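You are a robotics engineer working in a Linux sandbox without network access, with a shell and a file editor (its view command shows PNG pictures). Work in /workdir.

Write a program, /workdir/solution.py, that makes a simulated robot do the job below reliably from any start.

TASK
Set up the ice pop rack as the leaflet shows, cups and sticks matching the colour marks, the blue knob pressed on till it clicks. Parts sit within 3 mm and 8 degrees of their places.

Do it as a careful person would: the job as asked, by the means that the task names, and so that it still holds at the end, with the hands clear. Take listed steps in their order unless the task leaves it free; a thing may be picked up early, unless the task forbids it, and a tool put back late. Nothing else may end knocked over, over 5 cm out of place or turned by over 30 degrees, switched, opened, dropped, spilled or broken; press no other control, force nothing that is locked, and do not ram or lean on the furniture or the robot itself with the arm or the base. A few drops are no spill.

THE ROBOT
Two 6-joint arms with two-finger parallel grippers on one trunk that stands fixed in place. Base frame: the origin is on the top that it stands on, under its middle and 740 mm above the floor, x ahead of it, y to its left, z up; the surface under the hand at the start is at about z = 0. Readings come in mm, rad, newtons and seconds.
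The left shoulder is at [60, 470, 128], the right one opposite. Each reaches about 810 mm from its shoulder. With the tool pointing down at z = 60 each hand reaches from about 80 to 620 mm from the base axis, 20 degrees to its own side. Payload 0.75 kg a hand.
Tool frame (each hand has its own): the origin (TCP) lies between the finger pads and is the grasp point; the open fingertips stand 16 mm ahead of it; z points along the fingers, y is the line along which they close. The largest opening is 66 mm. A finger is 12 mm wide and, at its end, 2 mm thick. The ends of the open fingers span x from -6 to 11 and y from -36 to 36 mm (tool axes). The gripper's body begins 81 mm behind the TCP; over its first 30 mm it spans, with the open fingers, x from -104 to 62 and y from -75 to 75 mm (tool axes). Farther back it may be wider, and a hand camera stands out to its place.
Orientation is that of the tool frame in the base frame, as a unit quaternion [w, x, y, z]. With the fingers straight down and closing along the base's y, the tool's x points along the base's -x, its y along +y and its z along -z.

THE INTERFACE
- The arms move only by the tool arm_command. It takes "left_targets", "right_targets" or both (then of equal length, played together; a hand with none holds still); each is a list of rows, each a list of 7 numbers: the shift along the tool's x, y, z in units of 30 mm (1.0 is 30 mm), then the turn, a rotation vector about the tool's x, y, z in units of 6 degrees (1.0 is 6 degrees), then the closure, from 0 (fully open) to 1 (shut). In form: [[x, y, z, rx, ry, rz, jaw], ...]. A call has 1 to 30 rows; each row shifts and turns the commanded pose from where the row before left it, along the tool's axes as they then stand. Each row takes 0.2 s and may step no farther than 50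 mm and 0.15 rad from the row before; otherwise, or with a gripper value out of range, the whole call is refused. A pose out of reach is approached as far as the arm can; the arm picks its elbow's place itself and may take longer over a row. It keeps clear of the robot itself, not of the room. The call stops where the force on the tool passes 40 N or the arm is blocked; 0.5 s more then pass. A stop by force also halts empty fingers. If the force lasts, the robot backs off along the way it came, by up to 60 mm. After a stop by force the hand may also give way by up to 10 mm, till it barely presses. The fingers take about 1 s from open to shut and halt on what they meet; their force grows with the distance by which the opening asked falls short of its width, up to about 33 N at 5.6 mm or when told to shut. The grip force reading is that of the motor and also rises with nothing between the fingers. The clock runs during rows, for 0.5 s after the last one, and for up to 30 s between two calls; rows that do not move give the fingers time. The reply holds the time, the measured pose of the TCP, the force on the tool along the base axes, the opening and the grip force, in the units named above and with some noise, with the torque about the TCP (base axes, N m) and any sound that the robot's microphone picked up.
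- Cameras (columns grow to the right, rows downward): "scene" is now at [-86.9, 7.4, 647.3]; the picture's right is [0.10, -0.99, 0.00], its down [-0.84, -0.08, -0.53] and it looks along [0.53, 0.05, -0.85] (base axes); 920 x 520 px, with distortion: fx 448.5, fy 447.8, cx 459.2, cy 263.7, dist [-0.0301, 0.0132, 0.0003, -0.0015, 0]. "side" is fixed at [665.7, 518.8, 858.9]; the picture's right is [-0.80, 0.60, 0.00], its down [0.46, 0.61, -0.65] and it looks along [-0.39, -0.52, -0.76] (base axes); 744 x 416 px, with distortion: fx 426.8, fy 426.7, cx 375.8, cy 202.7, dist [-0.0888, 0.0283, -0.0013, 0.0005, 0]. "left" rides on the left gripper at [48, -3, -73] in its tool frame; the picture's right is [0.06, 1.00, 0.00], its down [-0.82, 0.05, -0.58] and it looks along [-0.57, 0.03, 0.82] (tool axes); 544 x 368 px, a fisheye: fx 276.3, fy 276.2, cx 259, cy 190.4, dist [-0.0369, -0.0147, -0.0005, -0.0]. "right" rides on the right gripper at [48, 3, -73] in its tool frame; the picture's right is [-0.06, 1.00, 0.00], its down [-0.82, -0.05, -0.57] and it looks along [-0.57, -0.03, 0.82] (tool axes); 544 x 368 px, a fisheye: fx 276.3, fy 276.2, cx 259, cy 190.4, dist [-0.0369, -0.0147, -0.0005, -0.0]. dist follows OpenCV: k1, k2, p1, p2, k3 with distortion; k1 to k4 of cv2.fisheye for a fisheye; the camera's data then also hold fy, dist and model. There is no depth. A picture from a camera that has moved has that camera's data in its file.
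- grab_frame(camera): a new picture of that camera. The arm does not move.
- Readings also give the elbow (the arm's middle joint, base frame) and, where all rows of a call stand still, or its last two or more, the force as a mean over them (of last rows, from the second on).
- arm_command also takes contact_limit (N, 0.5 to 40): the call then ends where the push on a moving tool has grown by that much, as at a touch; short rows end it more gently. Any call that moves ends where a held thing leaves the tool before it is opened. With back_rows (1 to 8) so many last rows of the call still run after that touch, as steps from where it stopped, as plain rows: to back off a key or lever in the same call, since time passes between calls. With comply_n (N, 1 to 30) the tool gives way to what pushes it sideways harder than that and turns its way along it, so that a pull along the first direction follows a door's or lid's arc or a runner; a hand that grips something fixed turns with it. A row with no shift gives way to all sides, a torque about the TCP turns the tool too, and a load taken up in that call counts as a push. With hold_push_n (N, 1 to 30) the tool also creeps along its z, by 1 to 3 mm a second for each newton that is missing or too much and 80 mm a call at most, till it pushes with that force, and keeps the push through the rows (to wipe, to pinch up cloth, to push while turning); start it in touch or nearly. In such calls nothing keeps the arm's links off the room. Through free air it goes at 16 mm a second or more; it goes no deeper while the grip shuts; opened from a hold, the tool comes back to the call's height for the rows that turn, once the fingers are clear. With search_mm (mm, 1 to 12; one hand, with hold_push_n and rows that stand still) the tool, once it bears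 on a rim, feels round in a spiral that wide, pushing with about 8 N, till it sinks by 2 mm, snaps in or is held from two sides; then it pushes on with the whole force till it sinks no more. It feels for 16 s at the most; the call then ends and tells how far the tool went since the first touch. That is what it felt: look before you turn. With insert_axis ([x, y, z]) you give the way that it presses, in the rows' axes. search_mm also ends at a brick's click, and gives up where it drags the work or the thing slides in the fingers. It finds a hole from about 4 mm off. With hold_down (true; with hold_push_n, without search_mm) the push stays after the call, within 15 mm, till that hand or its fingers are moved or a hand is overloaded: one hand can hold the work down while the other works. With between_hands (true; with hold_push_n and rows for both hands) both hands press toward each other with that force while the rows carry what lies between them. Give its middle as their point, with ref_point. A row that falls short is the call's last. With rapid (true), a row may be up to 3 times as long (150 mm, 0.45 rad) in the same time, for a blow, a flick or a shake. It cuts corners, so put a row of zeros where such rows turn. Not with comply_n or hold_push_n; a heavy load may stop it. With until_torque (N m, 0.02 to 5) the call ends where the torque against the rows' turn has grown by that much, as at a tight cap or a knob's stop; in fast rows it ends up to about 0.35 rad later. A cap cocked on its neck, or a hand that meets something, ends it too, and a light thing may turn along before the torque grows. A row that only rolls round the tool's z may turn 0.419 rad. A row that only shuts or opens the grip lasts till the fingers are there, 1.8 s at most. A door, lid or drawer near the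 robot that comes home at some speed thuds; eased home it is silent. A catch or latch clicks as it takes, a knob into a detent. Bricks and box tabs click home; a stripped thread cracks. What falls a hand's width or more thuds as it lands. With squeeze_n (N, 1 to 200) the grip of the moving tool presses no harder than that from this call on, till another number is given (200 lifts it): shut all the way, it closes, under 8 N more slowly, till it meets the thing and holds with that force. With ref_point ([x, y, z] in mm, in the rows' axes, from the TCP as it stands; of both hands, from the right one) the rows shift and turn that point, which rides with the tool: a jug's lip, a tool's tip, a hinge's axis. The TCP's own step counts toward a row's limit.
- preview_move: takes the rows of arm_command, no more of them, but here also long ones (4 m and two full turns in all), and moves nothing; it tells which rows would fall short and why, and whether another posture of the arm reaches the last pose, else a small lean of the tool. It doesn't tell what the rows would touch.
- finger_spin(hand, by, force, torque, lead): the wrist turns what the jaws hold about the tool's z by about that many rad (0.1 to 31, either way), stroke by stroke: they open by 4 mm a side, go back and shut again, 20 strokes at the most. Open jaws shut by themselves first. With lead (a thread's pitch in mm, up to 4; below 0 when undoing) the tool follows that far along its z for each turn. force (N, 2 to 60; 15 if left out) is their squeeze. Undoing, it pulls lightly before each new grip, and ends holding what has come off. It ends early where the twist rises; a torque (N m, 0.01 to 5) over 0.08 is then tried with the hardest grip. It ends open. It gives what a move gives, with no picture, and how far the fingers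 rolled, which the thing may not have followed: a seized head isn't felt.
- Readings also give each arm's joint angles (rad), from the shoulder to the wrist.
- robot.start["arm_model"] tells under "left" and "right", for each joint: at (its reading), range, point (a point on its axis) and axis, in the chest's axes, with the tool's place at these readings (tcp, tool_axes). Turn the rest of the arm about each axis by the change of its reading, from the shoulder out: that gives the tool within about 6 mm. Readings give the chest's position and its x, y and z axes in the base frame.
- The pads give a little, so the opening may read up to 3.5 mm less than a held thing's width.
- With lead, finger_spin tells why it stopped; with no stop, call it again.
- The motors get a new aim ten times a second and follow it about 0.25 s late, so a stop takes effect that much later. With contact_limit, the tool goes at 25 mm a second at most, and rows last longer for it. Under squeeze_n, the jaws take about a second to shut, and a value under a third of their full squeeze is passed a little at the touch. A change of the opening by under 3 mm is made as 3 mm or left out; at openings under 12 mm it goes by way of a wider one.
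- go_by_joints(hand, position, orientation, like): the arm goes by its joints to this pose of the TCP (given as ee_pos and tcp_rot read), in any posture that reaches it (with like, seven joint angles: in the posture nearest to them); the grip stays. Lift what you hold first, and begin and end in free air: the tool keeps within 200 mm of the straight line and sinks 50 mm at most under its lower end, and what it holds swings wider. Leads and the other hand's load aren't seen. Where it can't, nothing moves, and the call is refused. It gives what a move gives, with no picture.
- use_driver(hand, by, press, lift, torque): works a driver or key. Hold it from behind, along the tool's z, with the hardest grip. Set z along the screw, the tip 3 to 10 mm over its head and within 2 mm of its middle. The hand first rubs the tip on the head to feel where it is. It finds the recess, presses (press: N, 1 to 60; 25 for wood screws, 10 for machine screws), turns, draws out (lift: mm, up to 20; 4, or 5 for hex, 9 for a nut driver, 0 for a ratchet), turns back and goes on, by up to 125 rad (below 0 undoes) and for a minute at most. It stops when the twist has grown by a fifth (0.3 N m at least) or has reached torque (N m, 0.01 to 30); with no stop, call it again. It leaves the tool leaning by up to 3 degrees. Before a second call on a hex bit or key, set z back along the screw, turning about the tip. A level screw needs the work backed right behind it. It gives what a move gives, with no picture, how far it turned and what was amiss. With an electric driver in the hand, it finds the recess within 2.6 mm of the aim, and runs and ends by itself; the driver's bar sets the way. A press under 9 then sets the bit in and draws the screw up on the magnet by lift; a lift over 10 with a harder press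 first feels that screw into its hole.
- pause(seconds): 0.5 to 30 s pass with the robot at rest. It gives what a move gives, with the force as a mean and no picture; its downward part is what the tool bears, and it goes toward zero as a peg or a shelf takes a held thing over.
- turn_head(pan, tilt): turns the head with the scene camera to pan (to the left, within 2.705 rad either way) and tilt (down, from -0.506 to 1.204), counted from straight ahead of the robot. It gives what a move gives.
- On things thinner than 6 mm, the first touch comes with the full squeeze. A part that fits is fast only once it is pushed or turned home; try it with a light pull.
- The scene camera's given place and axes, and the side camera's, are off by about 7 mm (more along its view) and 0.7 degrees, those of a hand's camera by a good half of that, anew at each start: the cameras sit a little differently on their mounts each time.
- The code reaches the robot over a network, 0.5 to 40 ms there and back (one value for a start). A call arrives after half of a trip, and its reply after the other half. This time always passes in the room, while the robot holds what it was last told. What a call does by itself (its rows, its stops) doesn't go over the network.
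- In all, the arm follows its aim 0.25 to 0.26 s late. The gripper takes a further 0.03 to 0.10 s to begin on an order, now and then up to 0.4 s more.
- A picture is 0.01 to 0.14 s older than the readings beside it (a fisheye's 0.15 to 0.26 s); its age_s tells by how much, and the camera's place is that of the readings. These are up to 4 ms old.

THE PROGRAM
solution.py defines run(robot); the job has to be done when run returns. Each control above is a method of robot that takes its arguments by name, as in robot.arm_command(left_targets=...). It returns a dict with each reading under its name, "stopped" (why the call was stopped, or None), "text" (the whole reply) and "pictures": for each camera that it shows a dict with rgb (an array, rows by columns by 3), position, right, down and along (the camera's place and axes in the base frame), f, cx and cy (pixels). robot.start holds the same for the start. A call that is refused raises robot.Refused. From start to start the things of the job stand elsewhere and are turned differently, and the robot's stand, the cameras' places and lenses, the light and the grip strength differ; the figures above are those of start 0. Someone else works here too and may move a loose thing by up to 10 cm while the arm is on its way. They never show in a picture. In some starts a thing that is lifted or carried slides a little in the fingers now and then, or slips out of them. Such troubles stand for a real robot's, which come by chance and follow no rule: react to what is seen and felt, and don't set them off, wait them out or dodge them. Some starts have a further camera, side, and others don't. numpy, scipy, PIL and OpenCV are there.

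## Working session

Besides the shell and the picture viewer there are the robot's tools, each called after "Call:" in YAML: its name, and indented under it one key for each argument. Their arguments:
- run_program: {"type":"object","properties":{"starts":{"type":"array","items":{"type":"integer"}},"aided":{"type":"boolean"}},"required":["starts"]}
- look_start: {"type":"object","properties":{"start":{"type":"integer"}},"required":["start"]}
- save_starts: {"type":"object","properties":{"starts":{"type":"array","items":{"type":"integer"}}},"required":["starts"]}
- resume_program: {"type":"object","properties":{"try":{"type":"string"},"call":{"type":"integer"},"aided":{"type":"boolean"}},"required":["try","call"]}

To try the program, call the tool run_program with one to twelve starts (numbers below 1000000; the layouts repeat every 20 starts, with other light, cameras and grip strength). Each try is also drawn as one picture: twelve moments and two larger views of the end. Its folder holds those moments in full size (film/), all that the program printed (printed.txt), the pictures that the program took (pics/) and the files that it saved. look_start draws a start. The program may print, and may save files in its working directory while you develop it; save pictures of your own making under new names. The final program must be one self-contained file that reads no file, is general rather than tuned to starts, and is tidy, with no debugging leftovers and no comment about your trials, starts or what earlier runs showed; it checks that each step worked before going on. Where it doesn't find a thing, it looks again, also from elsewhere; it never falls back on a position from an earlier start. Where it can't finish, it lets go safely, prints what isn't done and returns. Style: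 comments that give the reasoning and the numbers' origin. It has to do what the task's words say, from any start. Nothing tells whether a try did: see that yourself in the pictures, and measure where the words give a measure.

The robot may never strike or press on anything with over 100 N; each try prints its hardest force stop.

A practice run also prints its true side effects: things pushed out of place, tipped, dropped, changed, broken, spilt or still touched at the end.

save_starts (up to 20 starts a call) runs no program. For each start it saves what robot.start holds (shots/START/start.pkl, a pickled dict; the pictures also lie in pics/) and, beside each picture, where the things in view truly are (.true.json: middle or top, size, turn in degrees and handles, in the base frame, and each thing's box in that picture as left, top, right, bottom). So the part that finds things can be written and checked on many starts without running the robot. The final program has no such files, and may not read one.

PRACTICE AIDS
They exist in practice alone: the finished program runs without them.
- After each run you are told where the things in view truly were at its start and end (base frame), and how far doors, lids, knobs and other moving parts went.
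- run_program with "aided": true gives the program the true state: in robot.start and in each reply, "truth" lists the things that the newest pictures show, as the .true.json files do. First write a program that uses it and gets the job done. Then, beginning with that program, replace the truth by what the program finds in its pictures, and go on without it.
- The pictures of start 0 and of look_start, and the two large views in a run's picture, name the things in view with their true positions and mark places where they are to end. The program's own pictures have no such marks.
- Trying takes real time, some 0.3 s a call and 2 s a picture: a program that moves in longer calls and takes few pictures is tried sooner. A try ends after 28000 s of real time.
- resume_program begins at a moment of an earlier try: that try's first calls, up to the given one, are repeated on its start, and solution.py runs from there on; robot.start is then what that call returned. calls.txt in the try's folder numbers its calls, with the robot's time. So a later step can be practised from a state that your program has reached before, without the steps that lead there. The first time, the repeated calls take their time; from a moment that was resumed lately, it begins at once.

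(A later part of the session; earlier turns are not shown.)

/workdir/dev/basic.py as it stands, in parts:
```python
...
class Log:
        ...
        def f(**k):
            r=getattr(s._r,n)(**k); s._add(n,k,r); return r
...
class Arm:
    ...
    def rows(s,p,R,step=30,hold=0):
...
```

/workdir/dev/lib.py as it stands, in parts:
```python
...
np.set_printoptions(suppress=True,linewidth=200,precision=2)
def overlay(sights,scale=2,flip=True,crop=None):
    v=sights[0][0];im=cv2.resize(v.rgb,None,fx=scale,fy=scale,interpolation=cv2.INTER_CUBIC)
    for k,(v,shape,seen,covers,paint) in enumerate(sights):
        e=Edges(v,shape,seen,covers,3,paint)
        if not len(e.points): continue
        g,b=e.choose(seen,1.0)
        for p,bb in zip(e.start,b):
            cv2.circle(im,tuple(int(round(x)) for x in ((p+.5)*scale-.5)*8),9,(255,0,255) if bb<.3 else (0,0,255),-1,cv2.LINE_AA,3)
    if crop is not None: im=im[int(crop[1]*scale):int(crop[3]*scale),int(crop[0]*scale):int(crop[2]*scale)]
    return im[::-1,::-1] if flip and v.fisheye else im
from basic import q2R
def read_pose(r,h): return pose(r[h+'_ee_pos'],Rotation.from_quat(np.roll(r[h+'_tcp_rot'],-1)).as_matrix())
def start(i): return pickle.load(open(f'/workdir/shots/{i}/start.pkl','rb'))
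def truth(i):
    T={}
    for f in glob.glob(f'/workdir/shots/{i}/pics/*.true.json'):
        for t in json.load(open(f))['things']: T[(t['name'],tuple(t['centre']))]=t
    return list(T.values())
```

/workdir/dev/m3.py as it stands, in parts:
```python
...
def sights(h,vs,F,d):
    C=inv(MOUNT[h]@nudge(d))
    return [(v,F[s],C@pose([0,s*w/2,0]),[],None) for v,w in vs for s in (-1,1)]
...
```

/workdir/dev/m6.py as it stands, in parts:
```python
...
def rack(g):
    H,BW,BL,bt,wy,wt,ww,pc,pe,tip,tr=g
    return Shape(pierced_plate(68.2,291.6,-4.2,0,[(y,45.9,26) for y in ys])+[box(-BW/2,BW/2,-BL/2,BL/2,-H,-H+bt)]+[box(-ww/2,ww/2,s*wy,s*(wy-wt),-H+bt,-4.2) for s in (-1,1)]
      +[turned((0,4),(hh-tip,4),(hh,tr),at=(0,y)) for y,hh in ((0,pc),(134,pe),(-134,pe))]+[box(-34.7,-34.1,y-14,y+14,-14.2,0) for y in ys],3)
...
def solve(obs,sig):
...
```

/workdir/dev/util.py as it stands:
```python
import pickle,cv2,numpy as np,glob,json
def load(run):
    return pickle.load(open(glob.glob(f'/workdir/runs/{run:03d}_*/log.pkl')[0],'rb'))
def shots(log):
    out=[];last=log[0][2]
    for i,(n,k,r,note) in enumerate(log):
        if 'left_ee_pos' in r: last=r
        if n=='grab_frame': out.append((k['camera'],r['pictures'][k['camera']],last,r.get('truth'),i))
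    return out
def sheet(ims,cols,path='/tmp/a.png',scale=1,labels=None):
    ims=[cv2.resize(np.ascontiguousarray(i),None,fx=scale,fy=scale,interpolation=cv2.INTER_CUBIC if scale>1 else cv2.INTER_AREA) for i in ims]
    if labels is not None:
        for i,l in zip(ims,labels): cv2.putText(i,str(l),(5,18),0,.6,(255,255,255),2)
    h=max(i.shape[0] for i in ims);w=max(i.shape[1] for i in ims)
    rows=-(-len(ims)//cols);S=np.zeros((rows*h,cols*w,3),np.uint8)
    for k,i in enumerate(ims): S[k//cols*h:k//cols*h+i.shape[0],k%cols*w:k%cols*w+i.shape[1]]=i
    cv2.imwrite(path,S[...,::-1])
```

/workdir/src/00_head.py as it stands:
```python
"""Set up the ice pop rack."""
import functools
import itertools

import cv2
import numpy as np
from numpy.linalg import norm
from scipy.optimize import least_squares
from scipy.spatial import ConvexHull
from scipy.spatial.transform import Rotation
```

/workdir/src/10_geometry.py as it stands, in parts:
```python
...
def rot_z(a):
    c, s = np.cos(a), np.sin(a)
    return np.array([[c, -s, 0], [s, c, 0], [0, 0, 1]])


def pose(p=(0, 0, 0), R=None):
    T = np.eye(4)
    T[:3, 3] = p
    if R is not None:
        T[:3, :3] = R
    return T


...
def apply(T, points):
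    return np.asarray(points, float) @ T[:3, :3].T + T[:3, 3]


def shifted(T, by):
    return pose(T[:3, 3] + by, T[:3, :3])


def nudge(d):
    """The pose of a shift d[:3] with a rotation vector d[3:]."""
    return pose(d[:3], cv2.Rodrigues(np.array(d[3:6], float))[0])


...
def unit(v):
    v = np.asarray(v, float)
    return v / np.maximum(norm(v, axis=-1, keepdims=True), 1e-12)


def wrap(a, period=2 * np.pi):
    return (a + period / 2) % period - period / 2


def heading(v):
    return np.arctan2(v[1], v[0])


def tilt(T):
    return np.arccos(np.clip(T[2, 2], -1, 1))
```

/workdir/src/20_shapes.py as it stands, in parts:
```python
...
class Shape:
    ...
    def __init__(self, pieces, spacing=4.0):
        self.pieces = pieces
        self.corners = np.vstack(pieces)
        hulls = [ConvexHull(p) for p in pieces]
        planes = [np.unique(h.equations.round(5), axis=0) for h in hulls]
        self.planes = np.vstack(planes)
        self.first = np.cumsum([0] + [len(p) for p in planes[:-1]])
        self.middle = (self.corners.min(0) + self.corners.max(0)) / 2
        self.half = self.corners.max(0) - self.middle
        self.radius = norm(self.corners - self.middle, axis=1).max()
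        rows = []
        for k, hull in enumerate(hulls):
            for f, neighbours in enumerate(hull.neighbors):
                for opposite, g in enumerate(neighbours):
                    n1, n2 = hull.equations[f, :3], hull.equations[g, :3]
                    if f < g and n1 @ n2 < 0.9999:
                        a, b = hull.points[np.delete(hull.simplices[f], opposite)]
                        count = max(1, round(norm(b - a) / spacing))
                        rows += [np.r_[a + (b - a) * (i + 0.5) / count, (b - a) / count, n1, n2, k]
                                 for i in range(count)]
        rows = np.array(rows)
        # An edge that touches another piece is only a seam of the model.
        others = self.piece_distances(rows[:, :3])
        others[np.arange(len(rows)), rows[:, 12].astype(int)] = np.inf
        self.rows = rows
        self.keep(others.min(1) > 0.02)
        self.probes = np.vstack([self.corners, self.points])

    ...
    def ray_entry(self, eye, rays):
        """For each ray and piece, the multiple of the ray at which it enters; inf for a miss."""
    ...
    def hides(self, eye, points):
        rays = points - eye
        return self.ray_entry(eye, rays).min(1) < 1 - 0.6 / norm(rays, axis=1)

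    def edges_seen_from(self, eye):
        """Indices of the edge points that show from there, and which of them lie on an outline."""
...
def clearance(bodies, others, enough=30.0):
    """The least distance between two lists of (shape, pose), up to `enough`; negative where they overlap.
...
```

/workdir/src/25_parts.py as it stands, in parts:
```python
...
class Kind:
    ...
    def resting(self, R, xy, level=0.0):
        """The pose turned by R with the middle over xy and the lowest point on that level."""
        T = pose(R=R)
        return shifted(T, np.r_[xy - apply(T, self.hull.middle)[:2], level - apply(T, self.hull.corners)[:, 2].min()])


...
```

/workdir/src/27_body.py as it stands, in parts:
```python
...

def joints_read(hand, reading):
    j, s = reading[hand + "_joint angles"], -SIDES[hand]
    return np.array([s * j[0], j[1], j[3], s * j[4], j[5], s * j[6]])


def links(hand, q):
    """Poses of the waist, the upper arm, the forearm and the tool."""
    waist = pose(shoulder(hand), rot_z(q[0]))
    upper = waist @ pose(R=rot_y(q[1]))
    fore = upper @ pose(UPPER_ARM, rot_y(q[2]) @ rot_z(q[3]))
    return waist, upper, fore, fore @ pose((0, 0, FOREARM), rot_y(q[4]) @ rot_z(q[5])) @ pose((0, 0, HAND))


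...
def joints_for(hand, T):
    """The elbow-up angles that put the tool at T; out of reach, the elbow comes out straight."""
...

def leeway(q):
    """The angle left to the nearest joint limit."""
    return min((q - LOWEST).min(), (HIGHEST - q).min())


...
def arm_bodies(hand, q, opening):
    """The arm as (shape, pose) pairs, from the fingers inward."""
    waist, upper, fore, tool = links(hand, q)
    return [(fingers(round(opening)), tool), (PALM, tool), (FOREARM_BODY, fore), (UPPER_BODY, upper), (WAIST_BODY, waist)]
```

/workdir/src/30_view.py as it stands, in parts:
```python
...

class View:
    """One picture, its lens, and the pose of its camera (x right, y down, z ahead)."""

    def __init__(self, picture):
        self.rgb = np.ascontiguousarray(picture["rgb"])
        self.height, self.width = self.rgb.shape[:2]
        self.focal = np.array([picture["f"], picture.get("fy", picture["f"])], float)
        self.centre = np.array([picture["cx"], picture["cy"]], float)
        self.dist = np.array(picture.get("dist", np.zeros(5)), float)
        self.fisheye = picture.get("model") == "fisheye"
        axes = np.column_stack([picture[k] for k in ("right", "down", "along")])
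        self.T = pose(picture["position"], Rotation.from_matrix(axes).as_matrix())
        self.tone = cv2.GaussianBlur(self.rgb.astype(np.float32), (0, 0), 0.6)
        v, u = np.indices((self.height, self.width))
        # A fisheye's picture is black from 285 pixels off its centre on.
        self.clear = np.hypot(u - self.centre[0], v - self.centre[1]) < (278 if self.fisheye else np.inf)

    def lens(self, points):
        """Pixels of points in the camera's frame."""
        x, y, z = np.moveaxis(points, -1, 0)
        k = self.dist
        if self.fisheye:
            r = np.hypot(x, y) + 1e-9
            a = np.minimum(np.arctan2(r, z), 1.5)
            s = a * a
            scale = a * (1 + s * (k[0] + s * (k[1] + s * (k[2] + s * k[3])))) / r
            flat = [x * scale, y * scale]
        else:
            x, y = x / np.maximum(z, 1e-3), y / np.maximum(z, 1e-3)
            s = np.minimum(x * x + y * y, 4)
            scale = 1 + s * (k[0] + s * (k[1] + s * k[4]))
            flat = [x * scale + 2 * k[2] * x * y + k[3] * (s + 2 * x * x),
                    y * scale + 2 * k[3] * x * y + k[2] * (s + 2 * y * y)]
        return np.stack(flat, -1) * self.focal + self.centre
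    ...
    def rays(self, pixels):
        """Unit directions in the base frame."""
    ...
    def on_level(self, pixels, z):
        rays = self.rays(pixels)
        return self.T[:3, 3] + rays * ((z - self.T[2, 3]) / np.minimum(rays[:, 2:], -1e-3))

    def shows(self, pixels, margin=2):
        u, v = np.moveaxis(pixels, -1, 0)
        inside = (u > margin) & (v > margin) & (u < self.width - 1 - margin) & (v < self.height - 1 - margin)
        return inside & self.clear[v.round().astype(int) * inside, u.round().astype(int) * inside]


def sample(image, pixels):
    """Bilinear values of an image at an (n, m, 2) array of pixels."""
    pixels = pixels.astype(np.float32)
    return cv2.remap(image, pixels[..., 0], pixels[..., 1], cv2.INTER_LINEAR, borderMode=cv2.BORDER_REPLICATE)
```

```bash
cd /workdir; python - <<'E'
p='/workdir/src/27_body.py';s=open(p).read()
a=s.index('def joints_read');b=s.index('def links')
s=s[:a]+s[b:]
s=s.replace('''def leeway(q):''','''def joints_read(hand, reading):
    turn = Rotation.from_quat(np.roll(reading[hand + "_tcp_rot"], -1))
    return joints_for(hand, pose(reading[hand + "_ee_pos"], turn.as_matrix()))


def leeway(q):''')
open(p,'w').write(s)

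p='/workdir/src/30_view.py';s=open(p).read()
s=s.replace('''class View:
    """One picture, its lens, and the pose of its camera (x right, y down, z ahead)."""

    def __init__(self, picture):
''','''# Colours as log(red / green), log(blue / green), sampled in light and shade from white-balanced pictures.
COLOURS = {"table": [(-0.47, -0.06), (-0.7, -0.05), (-0.38, -0.24)],
           "pale": [(-0.14, -0.05), (-0.03, -0.1)],
           "wood": [(0.14, -0.47), (0.3, -0.52), (0.08, -0.33)],
           "red": [(0.45, -0.08), (0.9, -0.13), (1.6, -0.15)],
           "yellow": [(0.03, -0.8), (0.1, -1.3), (0.15, -2.2)],
           "green": [(-0.62, -0.48), (-0.9, -0.73), (-1.3, -1.0)],
           "blue": [(-0.5, 0.35), (-0.9, 0.7)]}
POP_COLOURS = ("red", "yellow", "green")


def colour_tables():
    """Each colour's share of a pixel, on a grid of the two logarithms from -2.56 to 2.56 in steps of 0.04."""
    grid = np.stack(np.meshgrid(*2 * [np.arange(-64, 64) * 0.04], indexing="ij"), -1)
    near = np.array([np.exp(-norm(grid[:, :, None] - samples, axis=-1).min(-1) / 0.05) for samples in COLOURS.values()])
    return dict(zip(COLOURS, (near / near.sum(0)).astype(np.float32)))


COLOUR_TABLES = colour_tables()


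class View:
    """One picture, its lens, and the pose of its camera (x right, y down, z ahead).
    `covers` lists the robot's own bodies, which may hide things."""

    def __init__(self, picture, covers=()):
        self.covers = list(covers)
''')
s=s.replace('''(278 if self.fisheye else np.inf)

''','''(278 if self.fisheye else np.inf)
        # The blue-green table fills much of each picture and serves as the white balance.
        r, g, b = self.tone[::3, ::3].reshape(-1, 3).T + 2
        table = (g > 1.15 * r) & (b > 1.1 * r) & (g > 50) & (b < 1.15 * g) & (b > 0.75 * g)
        cast = [np.median((c / g)[table]) / k for c, k in ((r, 0.62), (g, 1), (b, 0.95))] if table.mean() > 0.03 else [1.2, 1, 0.96]
        logs = np.log(self.tone / np.float32(cast) + 6)
        self.hue = tuple(np.clip((logs[..., c] - logs[..., 1]) / 0.04 + 64.5, 0, 127).astype(np.uint8) for c in (0, 2))
        self.paints = {}

    def paint(self, colour):
        """How much each pixel has of a colour, from 0 to 1."""
        if colour not in self.paints:
            self.paints[colour] = COLOUR_TABLES[colour][self.hue] * self.clear
            if colour == "pale":   # the arms are as grey, but dark
                self.paints[colour] *= np.clip(self.tone[..., 1] / 25 - 2, 0, 1)
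        return self.paints[colour]

''')
s=s.replace('''    def shows(self, pixels''','''    def scale(self, point):
        """Pixels to a mm at a point."""
        own = apply(inv(self.T), point)
        return self.focal[0] / max(norm(own) if self.fisheye else own[2], 20)

    def silhouette(self, bodies):
        """A mask of the pixels that a list of (shape, pose) takes up."""
        mask = np.zeros((self.height, self.width), np.uint8)
        for shape, T in bodies:
            for points in shape.piece_probes:
                own = apply(inv(self.T) @ T, points)
                own = own[own[:, 2] > 0.3 * norm(own, axis=1)]
                if len(own) > 2:
                    cv2.fillConvexPoly(mask, cv2.convexHull((self.lens(own) * 4).astype(np.int32)), 1, shift=2)
        return mask

    def shows(self, pixels''')
s=s.replace('''def sample(image''','''def grown(mask, pixels):
    return cv2.dilate(mask.astype(np.uint8), np.ones((2 * pixels + 1,) * 2, np.uint8)) > 0


def sample(image''')
open(p,'w').write(s)

p='/workdir/src/20_shapes.py';s=open(p).read()
s=s.replace('''        self.rows = rows
''','''        self.piece_probes = [np.vstack([p, rows[rows[:, 12] == k][::3, :3]]) for k, p in enumerate(pieces)]
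        self.rows = rows
''')
open(p,'w').write(s)
E
cat > src/40_fit.py <<'E'
# ---------------------------------------------------------------- fitting shapes to pictures

# A shape as a picture should show it: `seen` and the poses in `covers` are in the camera's frame.
Sight = collections.namedtuple("Sight", "view shape seen covers colour")


def sight(view, shape, T, covers=(), colour=None, camera=None):
    """A sight from poses in the base frame. The covers stay put in the picture if another camera pose is tried."""
    back = inv(view.T)
    return Sight(view, shape, (back if camera is None else inv(camera)) @ T, [(s, back @ C) for s, C in covers], colour)


class Edges:
    """The edge points of a shape that a picture should show, and the picture's edges within `reach` pixels of each."""

    def __init__(self, sight, reach):
        view, shape, seen, covers, colour = sight
        index, outline = shape.edges_seen_from(inv(seen)[:3, 3])
        there = apply(seen, shape.points[index])
        keep = view.shows(view.lens(there), 4) & (there[:, 2] > 5)
        for other, T in covers:
            if keep.any():
                keep[keep] = ~other.hides(inv(T)[:3, 3], apply(inv(T), there[keep]))
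        index, outline, there = index[keep], outline[keep], there[keep]
        self.view, self.points, self.outline = view, shape.points[index], outline
        self.start = view.lens(there)
        run = view.lens(there + shape.steps[index] @ seen[:3, :3].T) - self.start
        outward = view.lens(there + 0.1 * (shape.face1 + shape.face2)[index] @ seen[:3, :3].T) - self.start
        along = unit(run)
        self.normal = along[:, ::-1] * [1, -1]
        self.normal *= np.where((self.normal * outward).sum(1) < 0, -1, 1)[:, None]
        # An edge's error is alike over a dozen pixels, so that many make one measurement.
        self.worth = np.minimum(norm(run, axis=1) / 12, 1)
        steps = np.arange(-reach - 2, reach + 2.1, 0.5)
        self.peak = self.offset = np.zeros((0, len(steps) - 8))
        if not len(index):
            return
        lines = self.start[:, None] + steps[:, None] * self.normal[:, None]
        profile = sum(sample(view.tone, lines + s * along[:, None]) for s in (-1.5, 0, 1.5)) / 3
        strength = norm(profile[:, 4:-2] - profile[:, 2:-4], axis=2)
        before, here, after = strength[:, :-2], strength[:, 1:-1], strength[:, 2:]
        is_peak = (here >= before) & (here > after) & view.shows(lines[:, 4:-4])
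        self.offset = steps[4:-4] + is_peak * 0.25 * (after - before) / np.maximum(2 * here - before - after, 1e-6)
        # Grain and texture give slopes of 1 to 4 grey levels a pixel, the more the brighter it is.
        faint = 2.5 + 0.025 * norm(profile[:, 4:-4], axis=2)
        self.peak = is_peak * here ** 2 / (here ** 2 + faint ** 2)
        if colour:
            # An outline lies where the colour ends. Colours wash out at grazing angles, so the rest still counts a little.
            share = sample(view.paint(colour), lines)
            inside, outside = share[:, :-8], share[:, 8:]
            self.peak *= 0.25 + 0.75 * np.where(outline[:, None], inside * (1 - 0.6 * outside), np.maximum(inside, outside))

    def moved(self, seen):
        return ((self.view.lens(apply(seen, self.points)) - self.start) * self.normal).sum(1)

    def choose(self, seen, spread):
        """For each point the likeliest picture edge, and how well it agrees (0 to 1)."""
        miss = self.offset - self.moved(seen)[:, None]
        belief = self.peak * np.exp(-0.5 * (miss / spread) ** 2)
        best = np.arange(len(miss)), belief.argmax(1)
        return self.offset[best], belief[best]

    def share(self, seen):
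        return self.choose(seen, 1.0)[1] @ self.worth / (self.worth.sum() + 0.5)


Fit = collections.namedtuple("Fit", "x spread shares")


def fit(sights, spread, reaches=(8, 3), start=None):
    """Adjust numbers x till the edges of sights(x) lie on the pictures' edges. x is held to zero with the
    covariance or standard deviations `spread`. Gives x, its covariance and each sight's share of found edges."""
    spread = np.array(spread, float)
    prior = np.linalg.inv(spread) if spread.ndim == 2 else np.diag(spread ** -2.0)
    x = np.zeros(len(prior)) if start is None else np.array(start, float)
    for reach in reaches:
        sets = [Edges(s, reach) for s in sights(x)]

        def moved(x):
            return np.concatenate([e.moved(s.seen) for e, s in zip(sets, sights(x))])

        J = np.column_stack([moved(x + d) / 1e-4 for d in 1e-4 * np.eye(len(x))])
        worth = np.concatenate([e.worth for e in sets]) / 0.5 ** 2   # an edge is good to half a pixel
        for blur in np.geomspace(reach / 2, max(reach / 6, 0.8), 5):
            goal, belief = (np.concatenate(c) for c in zip(*[e.choose(s.seen, blur) for e, s in zip(sets, sights(x))]))
            weighted = J.T * worth * belief
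            information = weighted @ J + prior
            x += np.linalg.solve(information, weighted @ (goal - moved(x)) - prior @ x)
    return Fit(x, np.linalg.inv(information), [e.share(s.seen) for e, s in zip(sets, sights(x))])


def search_and_fit(sights, spread, draws=2500, tries=4):
    """Like fit, for a start that may be far off: draw x by chance, and fit the draws that meet most edges."""
    spread = np.array(spread, float)
    rng = np.random.default_rng(0)
    xs = rng.multivariate_normal(np.zeros(len(spread)), spread if spread.ndim == 2 else np.diag(spread ** 2), draws)
    xs *= rng.uniform(0.3, 1.3, (draws, 1))
    score, zero = np.zeros(draws), np.zeros(len(spread))
    nearby = [sights(d) for d in 1e-4 * np.eye(len(spread))]
    for k, s in enumerate(sights(zero)):
        e = Edges(s, 1)
        some = rng.permutation(len(e.points))[:150]
        if len(some):
            there = apply(s.seen, e.points[some])
            J = np.array([apply(other[k].seen, e.points[some]) - there for other in nearby]) / 1e-4
            pixels = s.view.lens(there + np.tensordot(xs, J, 1))
            soft = cv2.GaussianBlur(s.view.tone, (0, 0), 1.5)
            slope = norm(sample(soft, pixels + e.normal[some]) - sample(soft, pixels - e.normal[some]), axis=2)
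            met = slope / (slope + 8)
            if s.colour:
                met *= 0.3 + sample(s.view.paint(s.colour), pixels - 3 * e.normal[some])
            score += met @ e.worth[some] * len(e.points) / len(some)
    starts = [zero, *xs[np.argsort(-score)[:tries]]]
    return max((fit(sights, spread, (10, 5, 3), x) for x in starts), key=lambda f: sum(f.shares))


def varied(T, d, about):
    """T shifted by d[:3] and turned by d[3:] round its own point `about`, both in the axes that T is given in."""
    centre = apply(T, about)
    return pose(centre) @ nudge(d) @ pose(-centre) @ T


class Patch:
    """A square of a picture on a grid of up to 49 x 49 rays: where a colour shows, and how far off the known
    things are. Pixels that are not `free` belong to another thing of that colour and tell nothing."""

    def __init__(self, view, colour, free, centre, half, covers):
        self.view, self.eye = view, view.T[:3, 3]
        self.step = max(1.0, half / 24)
        self.size = 2 * int(half / self.step) + 1
        self.corner = centre - self.step * (self.size // 2)
        pixels = self.corner + self.step * np.stack(np.meshgrid(*2 * [np.arange(self.size)]), -1)
        self.counts = view.shows(pixels) & (sample(free.astype(np.float32), pixels) > 0.5)
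        self.paint = sample(view.paint(colour), pixels) * self.counts
        self.rays = view.rays(pixels)
        self.depth = np.full((self.size, self.size), np.inf)
        for shape, T in covers:
            self.depth = np.minimum(self.depth, self.depths(shape, T))

    def depths(self, shape, T):
        to_middle = apply(T, shape.middle) - self.eye
        near = norm(np.cross(self.rays, to_middle), axis=1) < shape.radius
        depths = np.full(len(self.rays), np.inf)
        if near.any():
            depths[near] = shape.ray_entry(apply(inv(T), self.eye), self.rays[near] @ T[:3, :3]).min(1)
        return depths.reshape(self.size, self.size)

    def match(self, shape, T):
        """The areas, in mm2, of the shape's visible part that have the colour, of those that lack it,
        and of the colour in a rim around it."""
        depths = self.depths(shape, T)
        shown = (depths < self.depth + 2) & self.counts
        rim = grown(shown, 2) & np.isinf(depths)
        cell = (self.step / self.view.scale(apply(T, shape.middle))) ** 2
        return cell * np.array([self.paint[shown].sum(), (1 - self.paint[shown]).sum(), self.paint[rim].sum()])

    def slide(self, shape, T, reach):
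        """Shift the shape on its level, by up to `reach` pixels, to where its outline takes in most colour.
        Gives the gain in pixels and the pose."""
        middle = apply(T, shape.middle)
        corners = ((self.view.pixels(apply(T, shape.corners)) - self.corner) / self.step * 4).astype(np.int32)
        outline = np.zeros((self.size, self.size), np.float32)
        for piece in np.split(corners, np.cumsum([len(p) for p in shape.pieces[:-1]])):
            cv2.fillConvexPoly(outline, cv2.convexHull(piece), 1, shift=2)
        value = self.paint - (1 - self.paint) * self.counts * (self.depth > norm(middle - self.eye))
        n = max(1, int(reach / self.step))
        gain = cv2.matchTemplate(np.pad(value.astype(np.float32), n), outline, cv2.TM_CCORR)
        by = np.array(cv2.minMaxLoc(gain)[3]) - n
        there = self.view.on_level(self.view.pixels(middle) + by * self.step, middle[2])[0]
        return gain.max() * self.step ** 2, shifted(T, there - middle)


E
sed -i 's/^import functools/import collections\nimport functools/' src/00_head.py
python - <<'E'
p='/workdir/dev/lib.py';s=open(p).read()
a=s.index('def overlay');b=s.index('from basic')
s=s[:a]+'''def overlay(sights,scale=2,flip=True,crop=None):
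    v=sights[0][0];im=cv2.resize(v.rgb,None,fx=scale,fy=scale,interpolation=cv2.INTER_CUBIC)
    for s in sights:
        e=Edges(s,3)
        if not len(e.points): continue
        g,b=e.choose(s.seen,1.0)
        for p,bb in zip(e.start,b):
            cv2.circle(im,tuple(int(round(x)) for x in ((p+.5)*scale-.5)*8),7,(255,0,255) if bb<.3 else (0,0,255),-1,cv2.LINE_AA,3)
    if crop is not None: im=im[max(0,int(crop[1]*scale)):int(crop[3]*scale),max(0,int(crop[0]*scale)):int(crop[2]*scale)]
    return im[::-1,::-1] if flip and v.fisheye else im
def painted(v):
    col=dict(table=(0,90,90),pale=(220,220,220),wood=(150,90,20),red=(255,0,0),yellow=(255,255,0),green=(0,255,0),blue=(0,80,255))
    return sum(v.paint(c)[...,None]*np.array(k) for c,k in col.items()).clip(0,255).astype(np.uint8)
'''+s[b:]
open(p,'w').write(s)
E
cat > /tmp/t.py <<'E'
import sys,time; sys.path.insert(0,'/workdir/dev')
from lib import *
S=shots(load(4))
sheet([painted(View(start(i)['pictures']['scene'])) for i in (4,19)]+[np.hstack([painted(View(S[i][1]))[::-1,::-1] for i in p])[:,:920] for p in ((25,41),(46,34))],2)
E
python /tmp/t.py
```

```text
(no output)
```

View /tmp/a.png

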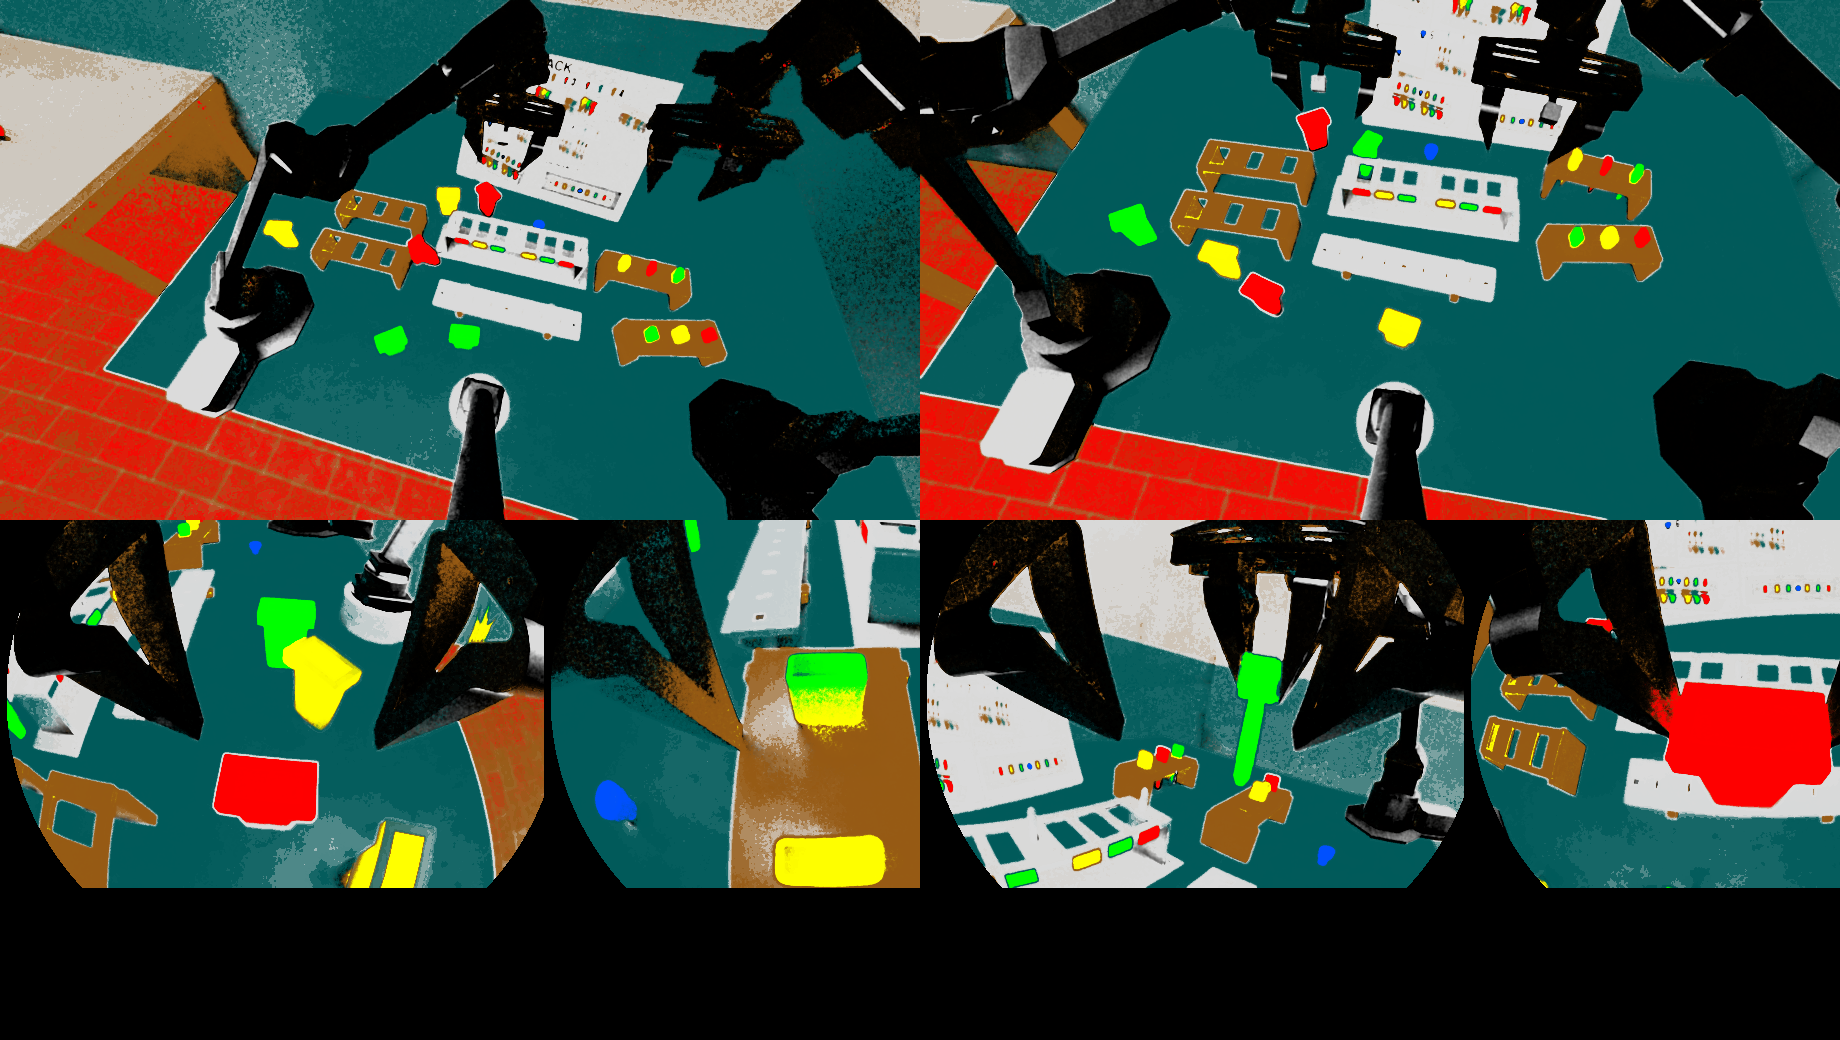

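```bash
cd /workdir; python - <<'E'
p='/workdir/src/30_view.py';s=open(p).read()
s=s.replace('"green": [(-0.62, -0.48), (-0.9, -0.73), (-1.3, -1.0)],','"green": [(-0.62, -0.48), (-0.9, -0.73), (-1.3, -1.0), (-0.5, -0.9), (-0.6, -1.4)],')
s=s.replace('''        r, g, b = self.tone[::3, ::3].reshape(-1, 3).T + 2
        table = (g > 1.15 * r) & (b > 1.1 * r) & (g > 50) & (b < 1.15 * g) & (b > 0.75 * g)
        cast = [np.median((c / g)[table]) / k for c, k in ((r, 0.62), (g, 1), (b, 0.95))] if table.mean() > 0.03 else [1.2, 1, 0.96]
        logs = np.log(self.tone / np.float32(cast) + 6)
''','''        r, g, b = cv2.split(self.tone + 2)
        self.table = (g > 1.15 * r) & (b > 1.1 * r) & (g > 50) & (b < 1.15 * g) & (b > 0.75 * g)
        cast = [1.2, 1, 0.96]
        if self.table.mean() > 0.03:
            cast = [np.median((r / g)[self.table]) / 0.62, 1, np.median((b / g)[self.table]) / 0.95]
        balanced = self.tone / np.float32(cast)
        balanced[(np.minimum(r, g) > 235) & (b < 0.8 * g)] = (250, 240, 80)   # yellow that is burnt out
        logs = np.log(balanced + 6)
''')
open(p,'w').write(s)
p='/workdir/src/40_fit.py';s=open(p).read()
a=s.index('    def match(self');b=s.index('    def slide(')
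s=s[:a]+'''    def match(self, shape, T):
        depths = self.depths(shape, T)
        shown = (depths < self.depth + 2) & self.counts
        rim = grown(shown, 2) & np.isinf(depths)
        areas = self.paint[shown].sum(), shown.sum(), self.paint[rim].sum(), np.isfinite(depths).sum()
        return Match(*np.array(areas) * self.step ** 2)

'''+s[b:]
s=s.replace('''class Patch:''','''class Match(collections.namedtuple("Match", "coloured shown rim whole")):
    """Areas in pixels: of a shape's part that should show, and of that what has the right colour;
    of that colour in a rim around it; and of the whole shape."""

    @property
    def gain(self):
        return 2 * self.coloured - self.shown - self.rim

    @property
    def quality(self):
        return self.gain / (self.shown + 5)


class Patch:''')
open(p,'w').write(s)
E
cat > src/50_world.py <<'E'
# ---------------------------------------------------------------- what stands where

class Unfinished(Exception):
    """The job cannot be carried on."""


class Thing:
    def __init__(self, kind, colour, T=None):
        self.kind, self.colour = kind, colour
        self.T = T            # None while it is not known, or in a hand
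        self.held = False
        self.home = None      # its seat, once it has been seen to sit there

    def __str__(self):
        return f"the {self.colour} {self.kind.name}" if self.colour in POP_COLOURS else f"the {self.kind.name}"

    @property
    def middle(self):
        return apply(self.T, self.kind.hull.middle)

    @property
    def body(self):
        return self.kind.hull, self.T


Guess = collections.namedtuple("Guess", "kind T rarity socket")


class World:
    def __init__(self):
        self.rack, self.leaflet = Thing(RACK, "pale"), Thing(LEAFLET, "pale")
        self.guide, self.battens, self.knob = Thing(GUIDE, "pale"), Thing(BATTENS, "wood"), Thing(KNOB, "blue")
        self.rests = [Thing(kind, "wood") for kind in 2 * (CUP_REST, STICK_REST)]
        self.pops = [Thing(kind, colour) for kind in (CUP, STICK) for colour in 2 * POP_COLOURS]
        self.loose = self.rests + [self.guide] + self.pops + [self.knob]
        self.marks = []       # the colour of the mark at each of SLOTS
        self.table = None     # the table's edges, as rows of outward normal and offset

    def known(self, but=()):
        return [t for t in [self.rack, self.leaflet, self.battens] + self.loose if t.T is not None and t not in but]

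    def bodies(self, but=()):
        return [t.body for t in self.known(but)]

    def inside_table(self, points):
        """How far within the table's edges points lie."""
        return -(np.asarray(points)[..., :2] @ self.table[:, :2].T + self.table[:, 2]).max(-1)

    def sockets(self, kind, but=()):
        """The holders and poses in which a part of this kind could be standing, and none is known to."""
        found = [(holder, holder.T @ pose((0, y, z))) for holder in self.known(but) if tilt(holder.T) < 10 * DEG
                 for part, y, z in SOCKETS.get(holder.kind, ()) if part is kind]
        return [(holder, T) for holder, T in found
                if not any(t.kind is kind and norm(t.T[:3, 3] - T[:3, 3]) < 15 for t in self.known(but))]

    # ---- the fixed things, from a picture of the whole table

    def find_table(self, view):
        mask = cv2.morphologyEx(view.table.astype(np.uint8), cv2.MORPH_OPEN, np.ones((9, 9), np.uint8))
        _, labels, stats, _ = cv2.connectedComponentsWithStats(mask)
        v, u = np.nonzero(labels[::4, ::4] == 1 + stats[1:, 4].argmax())
        points = view.on_level(4 * np.c_[u, v], 0)[:, :2]
        self.table = ConvexHull(np.vstack([points, STAND.corners[STAND.corners[:, 2] < 1, :2]])).equations

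    def find_rack(self, view):
        """Look for a row of six colour marks, two of each colour, with grey between and around them."""
        pop = cv2.GaussianBlur(sum(view.paint(c) for c in POP_COLOURS), (0, 0), 1.5)
        marks = np.array([(-34.7, y, -7) for y in SLOTS])
        around = np.array([(-34.7, 0, -7), (-34.7, 135, -7), (-34.7, -135, -7), *(marks + (0, 0, -22))])
        places = np.array(list(itertools.product(range(120, 620, 5), range(-380, 380, 5), [DECK]))).reshape(100, -1, 3)
        tries = []
        for yaw in np.arange(-40, 41, 2.5) * DEG:
            on, off = ([sample(pop, view.pixels(places + p)) for p in ps @ rot_z(yaw).T] for ps in (marks, around))
            score = np.sum(on, 0) - np.sum(off, 0)
            tries.append((score.max(), pose(places.reshape(-1, 3)[score.argmax()], rot_z(yaw))))
        for _, T in sorted(tries, key=lambda t: -t[0])[:5]:
            found = fit(lambda d: [sight(view, RACK.shape, varied(T, d, (0, 0, 0)), view.covers)],
                        [10, 10, 8, 0.012, 0.012, 0.04], (6, 4, 3))
            T = varied(T, found.x, (0, 0, 0))
            shares = np.array([sample(view.paint(c), view.pixels(apply(T, marks))[None])[0] for c in POP_COLOURS])
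            colours = [POP_COLOURS[i] for i in shares.argmax(0)]
            if found.shares[0] > 0.5 and shares.max(0).min() > 0.3 and sorted(colours) == sorted(2 * POP_COLOURS):
                self.marks = colours
                self.rack.T = pose(view.on_level(view.pixels(T[:3, 3]), DECK)[0], rot_z(heading(T[:, 0])))
                return True
        return False

    def find_leaflet(self, view):
        """The leaflet is the big pale board behind the rack."""
        hidden = grown(view.silhouette(view.covers + [self.rack.body]), 2)
        pale = cv2.GaussianBlur(view.paint("pale"), (0, 0), 2)
        value = np.pad(((2 * pale - 1) * ~hidden).astype(np.float32)[1:-1, 1:-1], 1)
        face = np.array([(148 * h, y, 257 * h) for h in np.linspace(0.03, 0.97, 9) for y in np.linspace(-200, 200, 13)])
        places = np.array(list(itertools.product(range(60, 460, 10), range(-300, 300, 10), [-DECK])))
        places = apply(self.rack.T, places)[:, None]
        tries = []
        for yaw in np.arange(-30, 31, 5) * DEG:
            score = sample(value, view.pixels(places + face @ rot_z(yaw).T)).sum(1)
            tries.append((score.max(), pose(places[score.argmax(), 0], rot_z(yaw))))
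        fits = [(fit(lambda d: [sight(view, LEAFLET.shape, varied(T, d, (0, 0, 0)), view.covers, "pale")],
                     [20, 20, 2, 0.005, 0.01, 0.1], (16, 8, 4)), T) for _, T in sorted(tries, key=lambda t: -t[0])[:3]]
        found, T = max(fits, key=lambda f: f[0].shares[0])
        if found.shares[0] > 0.35:
            self.leaflet.T = varied(T, found.x, (0, 0, 0))
        return self.leaflet.T is not None

    # ---- the loose things, from any picture

    def free_pixels(self, view, colour, but=()):
        """Where a colour would be news: off the robot, and off the known things that have it."""
        taken = [t.body for t in self.known(but) if t.colour == colour and t.kind is not BATTENS]
        taken += [(MARK.hull, self.rack.T @ pose((0, y, 0))) for y, c in zip(SLOTS, self.marks) if c == colour]
        return ~(grown(view.silhouette(taken), 2) | view.robot)

    def covers(self, view, but=()):
        return view.covers + [(t.kind.shape if t.kind is GUIDE else t.kind.hull, t.T) for t in self.known(but)]

    def refine(self, view, guess, colour, but=(), loosely=False):
        """Fit a guess to the edges. A thing that rests as guessed is held to that level and tilt."""
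        kind, T = guess[:2]
        middle, eye = apply(T, kind.hull.middle), view.T[:3, 3]
        sightline = unit(middle - eye)
        covers = [(s, C) for s, C in self.covers(view, but)
                  if norm(np.cross(apply(C, s.middle) - eye, sightline)) < s.radius + kind.hull.radius + 10]
        spread = [8, 8, 10, 0.25, 0.25, 0.25] if loosely else [8, 8, 2.5, 0.015, 0.015, 0.2]
        reach = int(np.clip(6 * view.scale(middle), 4, 12))
        found = fit(lambda d: [sight(view, kind.shape, varied(T, d, kind.hull.middle), covers, colour)],
                    spread, (reach, (reach + 3) // 2, 3))
        return varied(T, found.x, kind.hull.middle), found.shares[0]

    def guesses(self, view, kind, pixel):
        """The ways in which a thing of this kind could be standing or lying so as to show at that pixel."""
        for _, T in self.sockets(kind):
            if norm(view.pixels(T[:3, 3]) - pixel) < (kind.hull.radius + 12) * view.scale(T[:3, 3]):
                yield Guess(kind, T, 0, True)
        tops = [t for t in self.known() if tilt(t.T) < 10 * DEG and t.kind is not LEAFLET and len(kind.lies) > 1]
        grounds = [(0.0, None)] + [(t.T[2, 3], t) for t in tops] + [(14.0, None)] * (kind is GUIDE)
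        for (R, rarity), (level, ground) in itertools.product(kind.lies, grounds):
            height = apply(kind.resting(R, (0, 0), level), kind.hull.middle)[2]
            xy = view.on_level(pixel, height)[0, :2]
            if ground and (np.abs(apply(inv(ground.T), [*xy, level])[:2]) > ground.kind.hull.half[:2] + 10).any():
                continue
            if self.inside_table(xy) > 0:
                span = 2 * np.pi / kind.spins if abs(R[2, 2]) > 0.999 else 2 * np.pi
                for yaw in np.arange(0, span - 0.01, (7.5 if kind.hull.radius > 100 else 15) * DEG if span > 1 else 1):
                    yield Guess(kind, kind.resting(rot_z(yaw) @ R, xy, level), rarity + bool(ground), False)

    def explain(self, view, colour, kinds, free, pixel, hints=()):
        """The kind and pose that best explain the colour round a pixel, or None."""
        guesses = [g for kind in kinds for g in self.guesses(view, kind, pixel)] + list(hints)
        if not guesses:
            return None
        radius = max(g.kind.hull.radius * view.scale(g.T[:3, 3]) for g in guesses[::7])
        patch = Patch(view, colour, free, pixel, 1.5 * radius + 4, self.covers(view))
        slid = []
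        for g in guesses:
            gain, T = patch.slide(g.kind.hull, g.T, 8 * view.scale(g.T[:3, 3]) if g.socket else 0.7 * radius)
            slid.append((gain, g._replace(T=T)))
        shortlist, taken = [], collections.Counter()
        for _, g in sorted(slid, key=lambda s: -s[0]):
            group = g.kind, g.socket, round(g.T[2, 3]), round(g.T[2, 2], 2)
            taken[group] += 1
            if taken[group] <= 3 and (g.socket or clearance([(g.kind.hull, g.T)], self.bodies(), 0) > -9):
                shortlist.append((patch.match(g.kind.hull, g.T).gain * (1 - 0.04 * g.rarity), g))
        results = []
        for _, g in sorted(shortlist, key=lambda s: -s[0])[:5]:
            loosely = view.fisheye and g.rarity > 1
            T, share = self.refine(view, g, colour, loosely=loosely or 0.8 < g.T[2, 2] < 0.99)
            results.append((patch.match(g.kind.hull, T), share, g._replace(T=T)))
        most = max((m.coloured for m, _, _ in results), default=0) + 1
        results = [(m.gain / most + 0.7 * share - 0.04 * g.rarity, g) for m, share, g in results
                   if m.quality > 0.4 and m.shown > max(25, 0.2 * m.whole) and share > 0.25]
        return max(results, key=lambda r: r[0])[1] if results else None

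    def search(self, view, colour, reach=np.inf):
        """Look for the missing things of one colour, no farther than `reach` from the camera."""
        tried = np.zeros((view.height, view.width), bool)
        for _ in range(12):
            missing = [t for t in self.loose if t.colour == colour and t.T is None and not t.held]
            if not missing:
                return
            free = self.free_pixels(view, colour)
            news = ((view.paint(colour) > 0.5) & free & ~tried).astype(np.uint8)
            count, labels, stats, centres = cv2.connectedComponentsWithStats(cv2.erode(news, np.ones((2, 2), np.uint8)))
            spots = [i for i in range(1, count) if stats[i, 4] > 15 and self.may_hold_a_thing(view, centres[i], reach)]
            if not spots:
                return
            spot = max(spots, key=lambda i: stats[i, 4])
            found = self.explain(view, colour, {t.kind: t for t in missing}, free, centres[spot])
            if found:
                next(t for t in missing if t.kind is found.kind).T = found.T
            else:
                tried |= grown(labels == spot, 2)

    def may_hold_a_thing(self, view, pixel, reach):
        """Whether a ray gets down to the parts' height over the table without meeting the leaflet first."""
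        high, eye = view.on_level(pixel, 80), view.T[:3, 3]
        back = inv(self.leaflet.T)
        return (self.inside_table(high[0]) > 0 and norm(high[0] - eye) < reach
                and not LEAFLET.hull.hides(apply(back, eye), apply(back, high))[0])

    def recheck(self, view, thing):
        """Follow a known thing by up to a centimetre; forget it where the picture shows that it is gone.
        Gives whether it was seen."""
        hull, scale, pixel = thing.kind.hull, view.scale(thing.middle), view.pixels(thing.middle)
        if not view.shows(pixel) or apply(inv(view.T), thing.middle)[2] < 20:
            return False
        patch = Patch(view, thing.colour, self.free_pixels(view, thing.colour, [thing]), pixel,
                      (hull.radius + 14) * scale + 4, self.covers(view, [thing]))
        before = patch.match(hull, thing.T)
        if before.shown < max(25, 0.3 * before.whole):
            return False
        guess = Guess(thing.kind, patch.slide(hull, thing.T, 10 * scale)[1], 0, False)
        T, _ = self.refine(view, guess, thing.colour, [thing])
        after = patch.match(hull, T)
        if max(before.quality, after.quality) < 0.35:
            thing.T = thing.home = None
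        elif not thing.home and after.quality > before.quality:
            thing.T = T
        return thing.T is not None

    def update(self, view, reach=np.inf):
        """Bring the loose things within `reach` of the camera up to date."""
        for colour in ("wood", "pale") + POP_COLOURS + ("blue",):
            for thing in self.loose:
                if thing.colour == colour and thing.T is not None and norm(thing.middle - view.T[:3, 3]) < reach:
                    self.recheck(view, thing)
            self.search(view, colour, reach)
        guide = self.guide.T
        if guide is not None and abs(guide[2, 3] - 22) < 6 and tilt(guide) < 5 * DEG:
            self.battens.T = pose((*guide[:2, 3], 14), rot_z(heading(guide[:, 0])))


E
python - <<'E'
p='/workdir/src/30_view.py';s=open(p).read()
s=s.replace('''    def paint(self, colour):''','''    @functools.cached_property
    def robot(self):
        return grown(self.silhouette(self.covers), 1)

    def paint(self, colour):''')
open(p,'w').write(s)
E
cat > dev/t_survey.py <<'E'
import sys,time
from lib import *
NAMES={'ice pop cup':'cup','ice pop stick':'stick','lock knob':'knob','stick guide':'guide','cup rest':'cup rest','stick rest':'stick rest'}
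def compare(w,T,tol=14):
    out=[];used=set()
    for t in T:
        k=next((v for n,v in NAMES.items() if t['name'].endswith(n)),None)
        if k is None: continue
        c=[x for x in w.loose if x.kind.name==k and x.T is not None and (k not in('cup','stick') or t['name'].startswith(x.colour))]
        x=min(c,key=lambda x:norm(x.middle-t['centre']),default=None)
        if x is None or norm(x.middle-t['centre'])>40: out.append(f"MISS {t['name']} {t['centre']}");continue
        used.add(x);dy=wrap(heading(x.T[:,1])-t['yaw']*DEG,np.pi)/DEG;dt=tilt(x.T)/DEG-t['tilt']
        if norm(x.middle-t['centre'])>tol or (abs(dy)>10 and k!='knob' and not t['tilt']) or abs(dt)>6: out.append(f"off {t['name']} {np.round(x.middle-t['centre'])} yaw {dy:.0f} tilt {tilt(x.T)/DEG:.0f}/{t['tilt']}")
    out+=[f"EXTRA {x} {np.round(x.middle)}" for x in w.loose if x.T is not None and x not in used and 'rest' not in x.kind.name]
    out+=[f"no {x}" for x in w.rests if x.T is None]
    return out
def draw(w,v,scale=1.5,crop=None): return overlay([sight(v,t.kind.shape,t.T,w.covers(v,[t]),None) for t in w.known()],scale,crop=crop)
if __name__=='__main__':
  ims=[]
  for i in map(int,sys.argv[1:]):
    t0=time.time();s=start(i);w=World()
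    v=View(s['pictures']['scene'],[(STAND,np.eye(4))]+[b for h in SIDES for b in arm_bodies(h,joints_read(h,s),66)])
    w.find_table(v);ok=w.find_rack(v)
    if not ok: print(i,'NO RACK');continue
    ok=w.find_leaflet(v);t1=time.time()
    if not ok: print(i,'NO LEAFLET');continue
    w.update(v)
    ys=np.arange(-1000,1000,5.);xs=np.arange(-300,1300,5.);a=ys[w.inside_table(np.c_[ys*0+400,ys])>0];b=xs[w.inside_table(np.c_[xs,xs*0-200])>0]
    print(i,''.join(c[0] for c in w.marks),np.round(w.rack.T[:2,3]),round(heading(w.rack.T[:,0])/DEG,1),'leaf',np.round(w.leaflet.T[:2,3]),round(heading(w.leaflet.T[:,0])/DEG),'table',a[0],a[-1],b[0],b[-1],f'{t1-t0:.1f}+{time.time()-t1:.1f}s',*compare(w,truth(i),22),sep=' ; ',flush=True)
    ims.append(draw(w,v,1.5,(150,50,820,450)))
  sheet(ims[:4],2)
E
cd dev; python t_survey.py 0 3 4 5
```

```text
0 ; rygygr ; [324. -55.] ; -0.5 ; leaf ; [514. -89.] ; -5 ; table ; -740.0 ; 590.0 ; -165.0 ; 750.0 ; 1.7+6.4s ; off yellow ice pop stick [-3. -5. -6.] yaw -11 tilt 0/0
3 ; rygygr ; [372.  37.] ; -0.6 ; leaf ; [535.  50.] ; 4 ; table ; -675.0 ; 130.0 ; -165.0 ; 595.0 ; 1.6+8.2s ; MISS red ice pop stick [253.0, -317.0, 48.0] ; MISS yellow ice pop stick [548.0, -204.0, 48.0] ; MISS green ice pop cup [485.0, 44.0, 37.0] ; MISS yellow ice pop cup [454.0, 241.0, 13.0] ; off yellow ice pop stick [-15. -14.   7.] yaw -2 tilt 1/0 ; MISS green ice pop cup [475.0, 361.0, 37.0] ; MISS green ice pop stick [521.0, -304.0, 48.0] ; MISS red ice pop stick [534.0, -254.0, 48.0] ; off stick rest [-16. -14.   8.] yaw -1 tilt 1/0 ; EXTRA the green cup [402.  29. 111.] ; no the cup rest ; no the cup rest ; no the stick rest
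4 ; rygygr ; [324.   6.] ; 0.1 ; leaf ; [503. -14.] ; -8 ; table ; -685.0 ; 490.0 ; -165.0 ; 690.0 ; 1.6+9.3s ; MISS red ice pop stick [322.0, -271.0, 48.0]
5 ; rygygr ; [371. -42.] ; -0.2 ; leaf ; [564. -85.] ; -6 ; table ; -700.0 ; 115.0 ; -165.0 ; 590.0 ; 1.6+9.3s ; MISS red ice pop stick [289.0, -338.0, 48.0] ; MISS yellow ice pop cup [486.0, 125.0, 37.0] ; off yellow ice pop stick [-12.  18.  -2.] yaw -13 tilt 1/0 ; MISS green ice pop cup [311.0, 434.0, 37.0] ; MISS green ice pop stick [269.0, -236.0, 48.0] ; MISS yellow ice pop cup [586.0, 212.0, 37.0] ; MISS green ice pop stick [438.0, -403.0, 48.0] ; MISS red ice pop stick [427.0, -352.0, 48.0] ; off lock knob [-9.  5. -1.] yaw -21 tilt 72/0 ; no the cup rest
```

```bash
cd /workdir/dev; cat > /tmp/t.py <<'E'
import sys,time; sys.path.insert(0,'/workdir/dev')
from lib import *
ims=[]
for i in (3,5):
    v=View(start(i)['pictures']['scene'])
    a,b=[(h.astype(float)-64)*.04 for h in v.hue]
    ims.append(np.dstack([np.clip(-a*400,0,255),np.clip((b+.4)*500,0,255),v.table*255]).astype(np.uint8))
for i,c in ((4,(580,240,740,330)),(5,(560,210,720,300))):
    v=View(start(i)['pictures']['scene']);ims.append(np.hstack([cv2.resize(x[c[1]:c[3]+60,c[0]:c[2]],None,fx=2.85,fy=2.85,interpolation=cv2.INTER_NEAREST) for x in (v.rgb,painted(v))]))
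sheet(ims,2)
E
python /tmp/t.py
```

```text
(no output)
```

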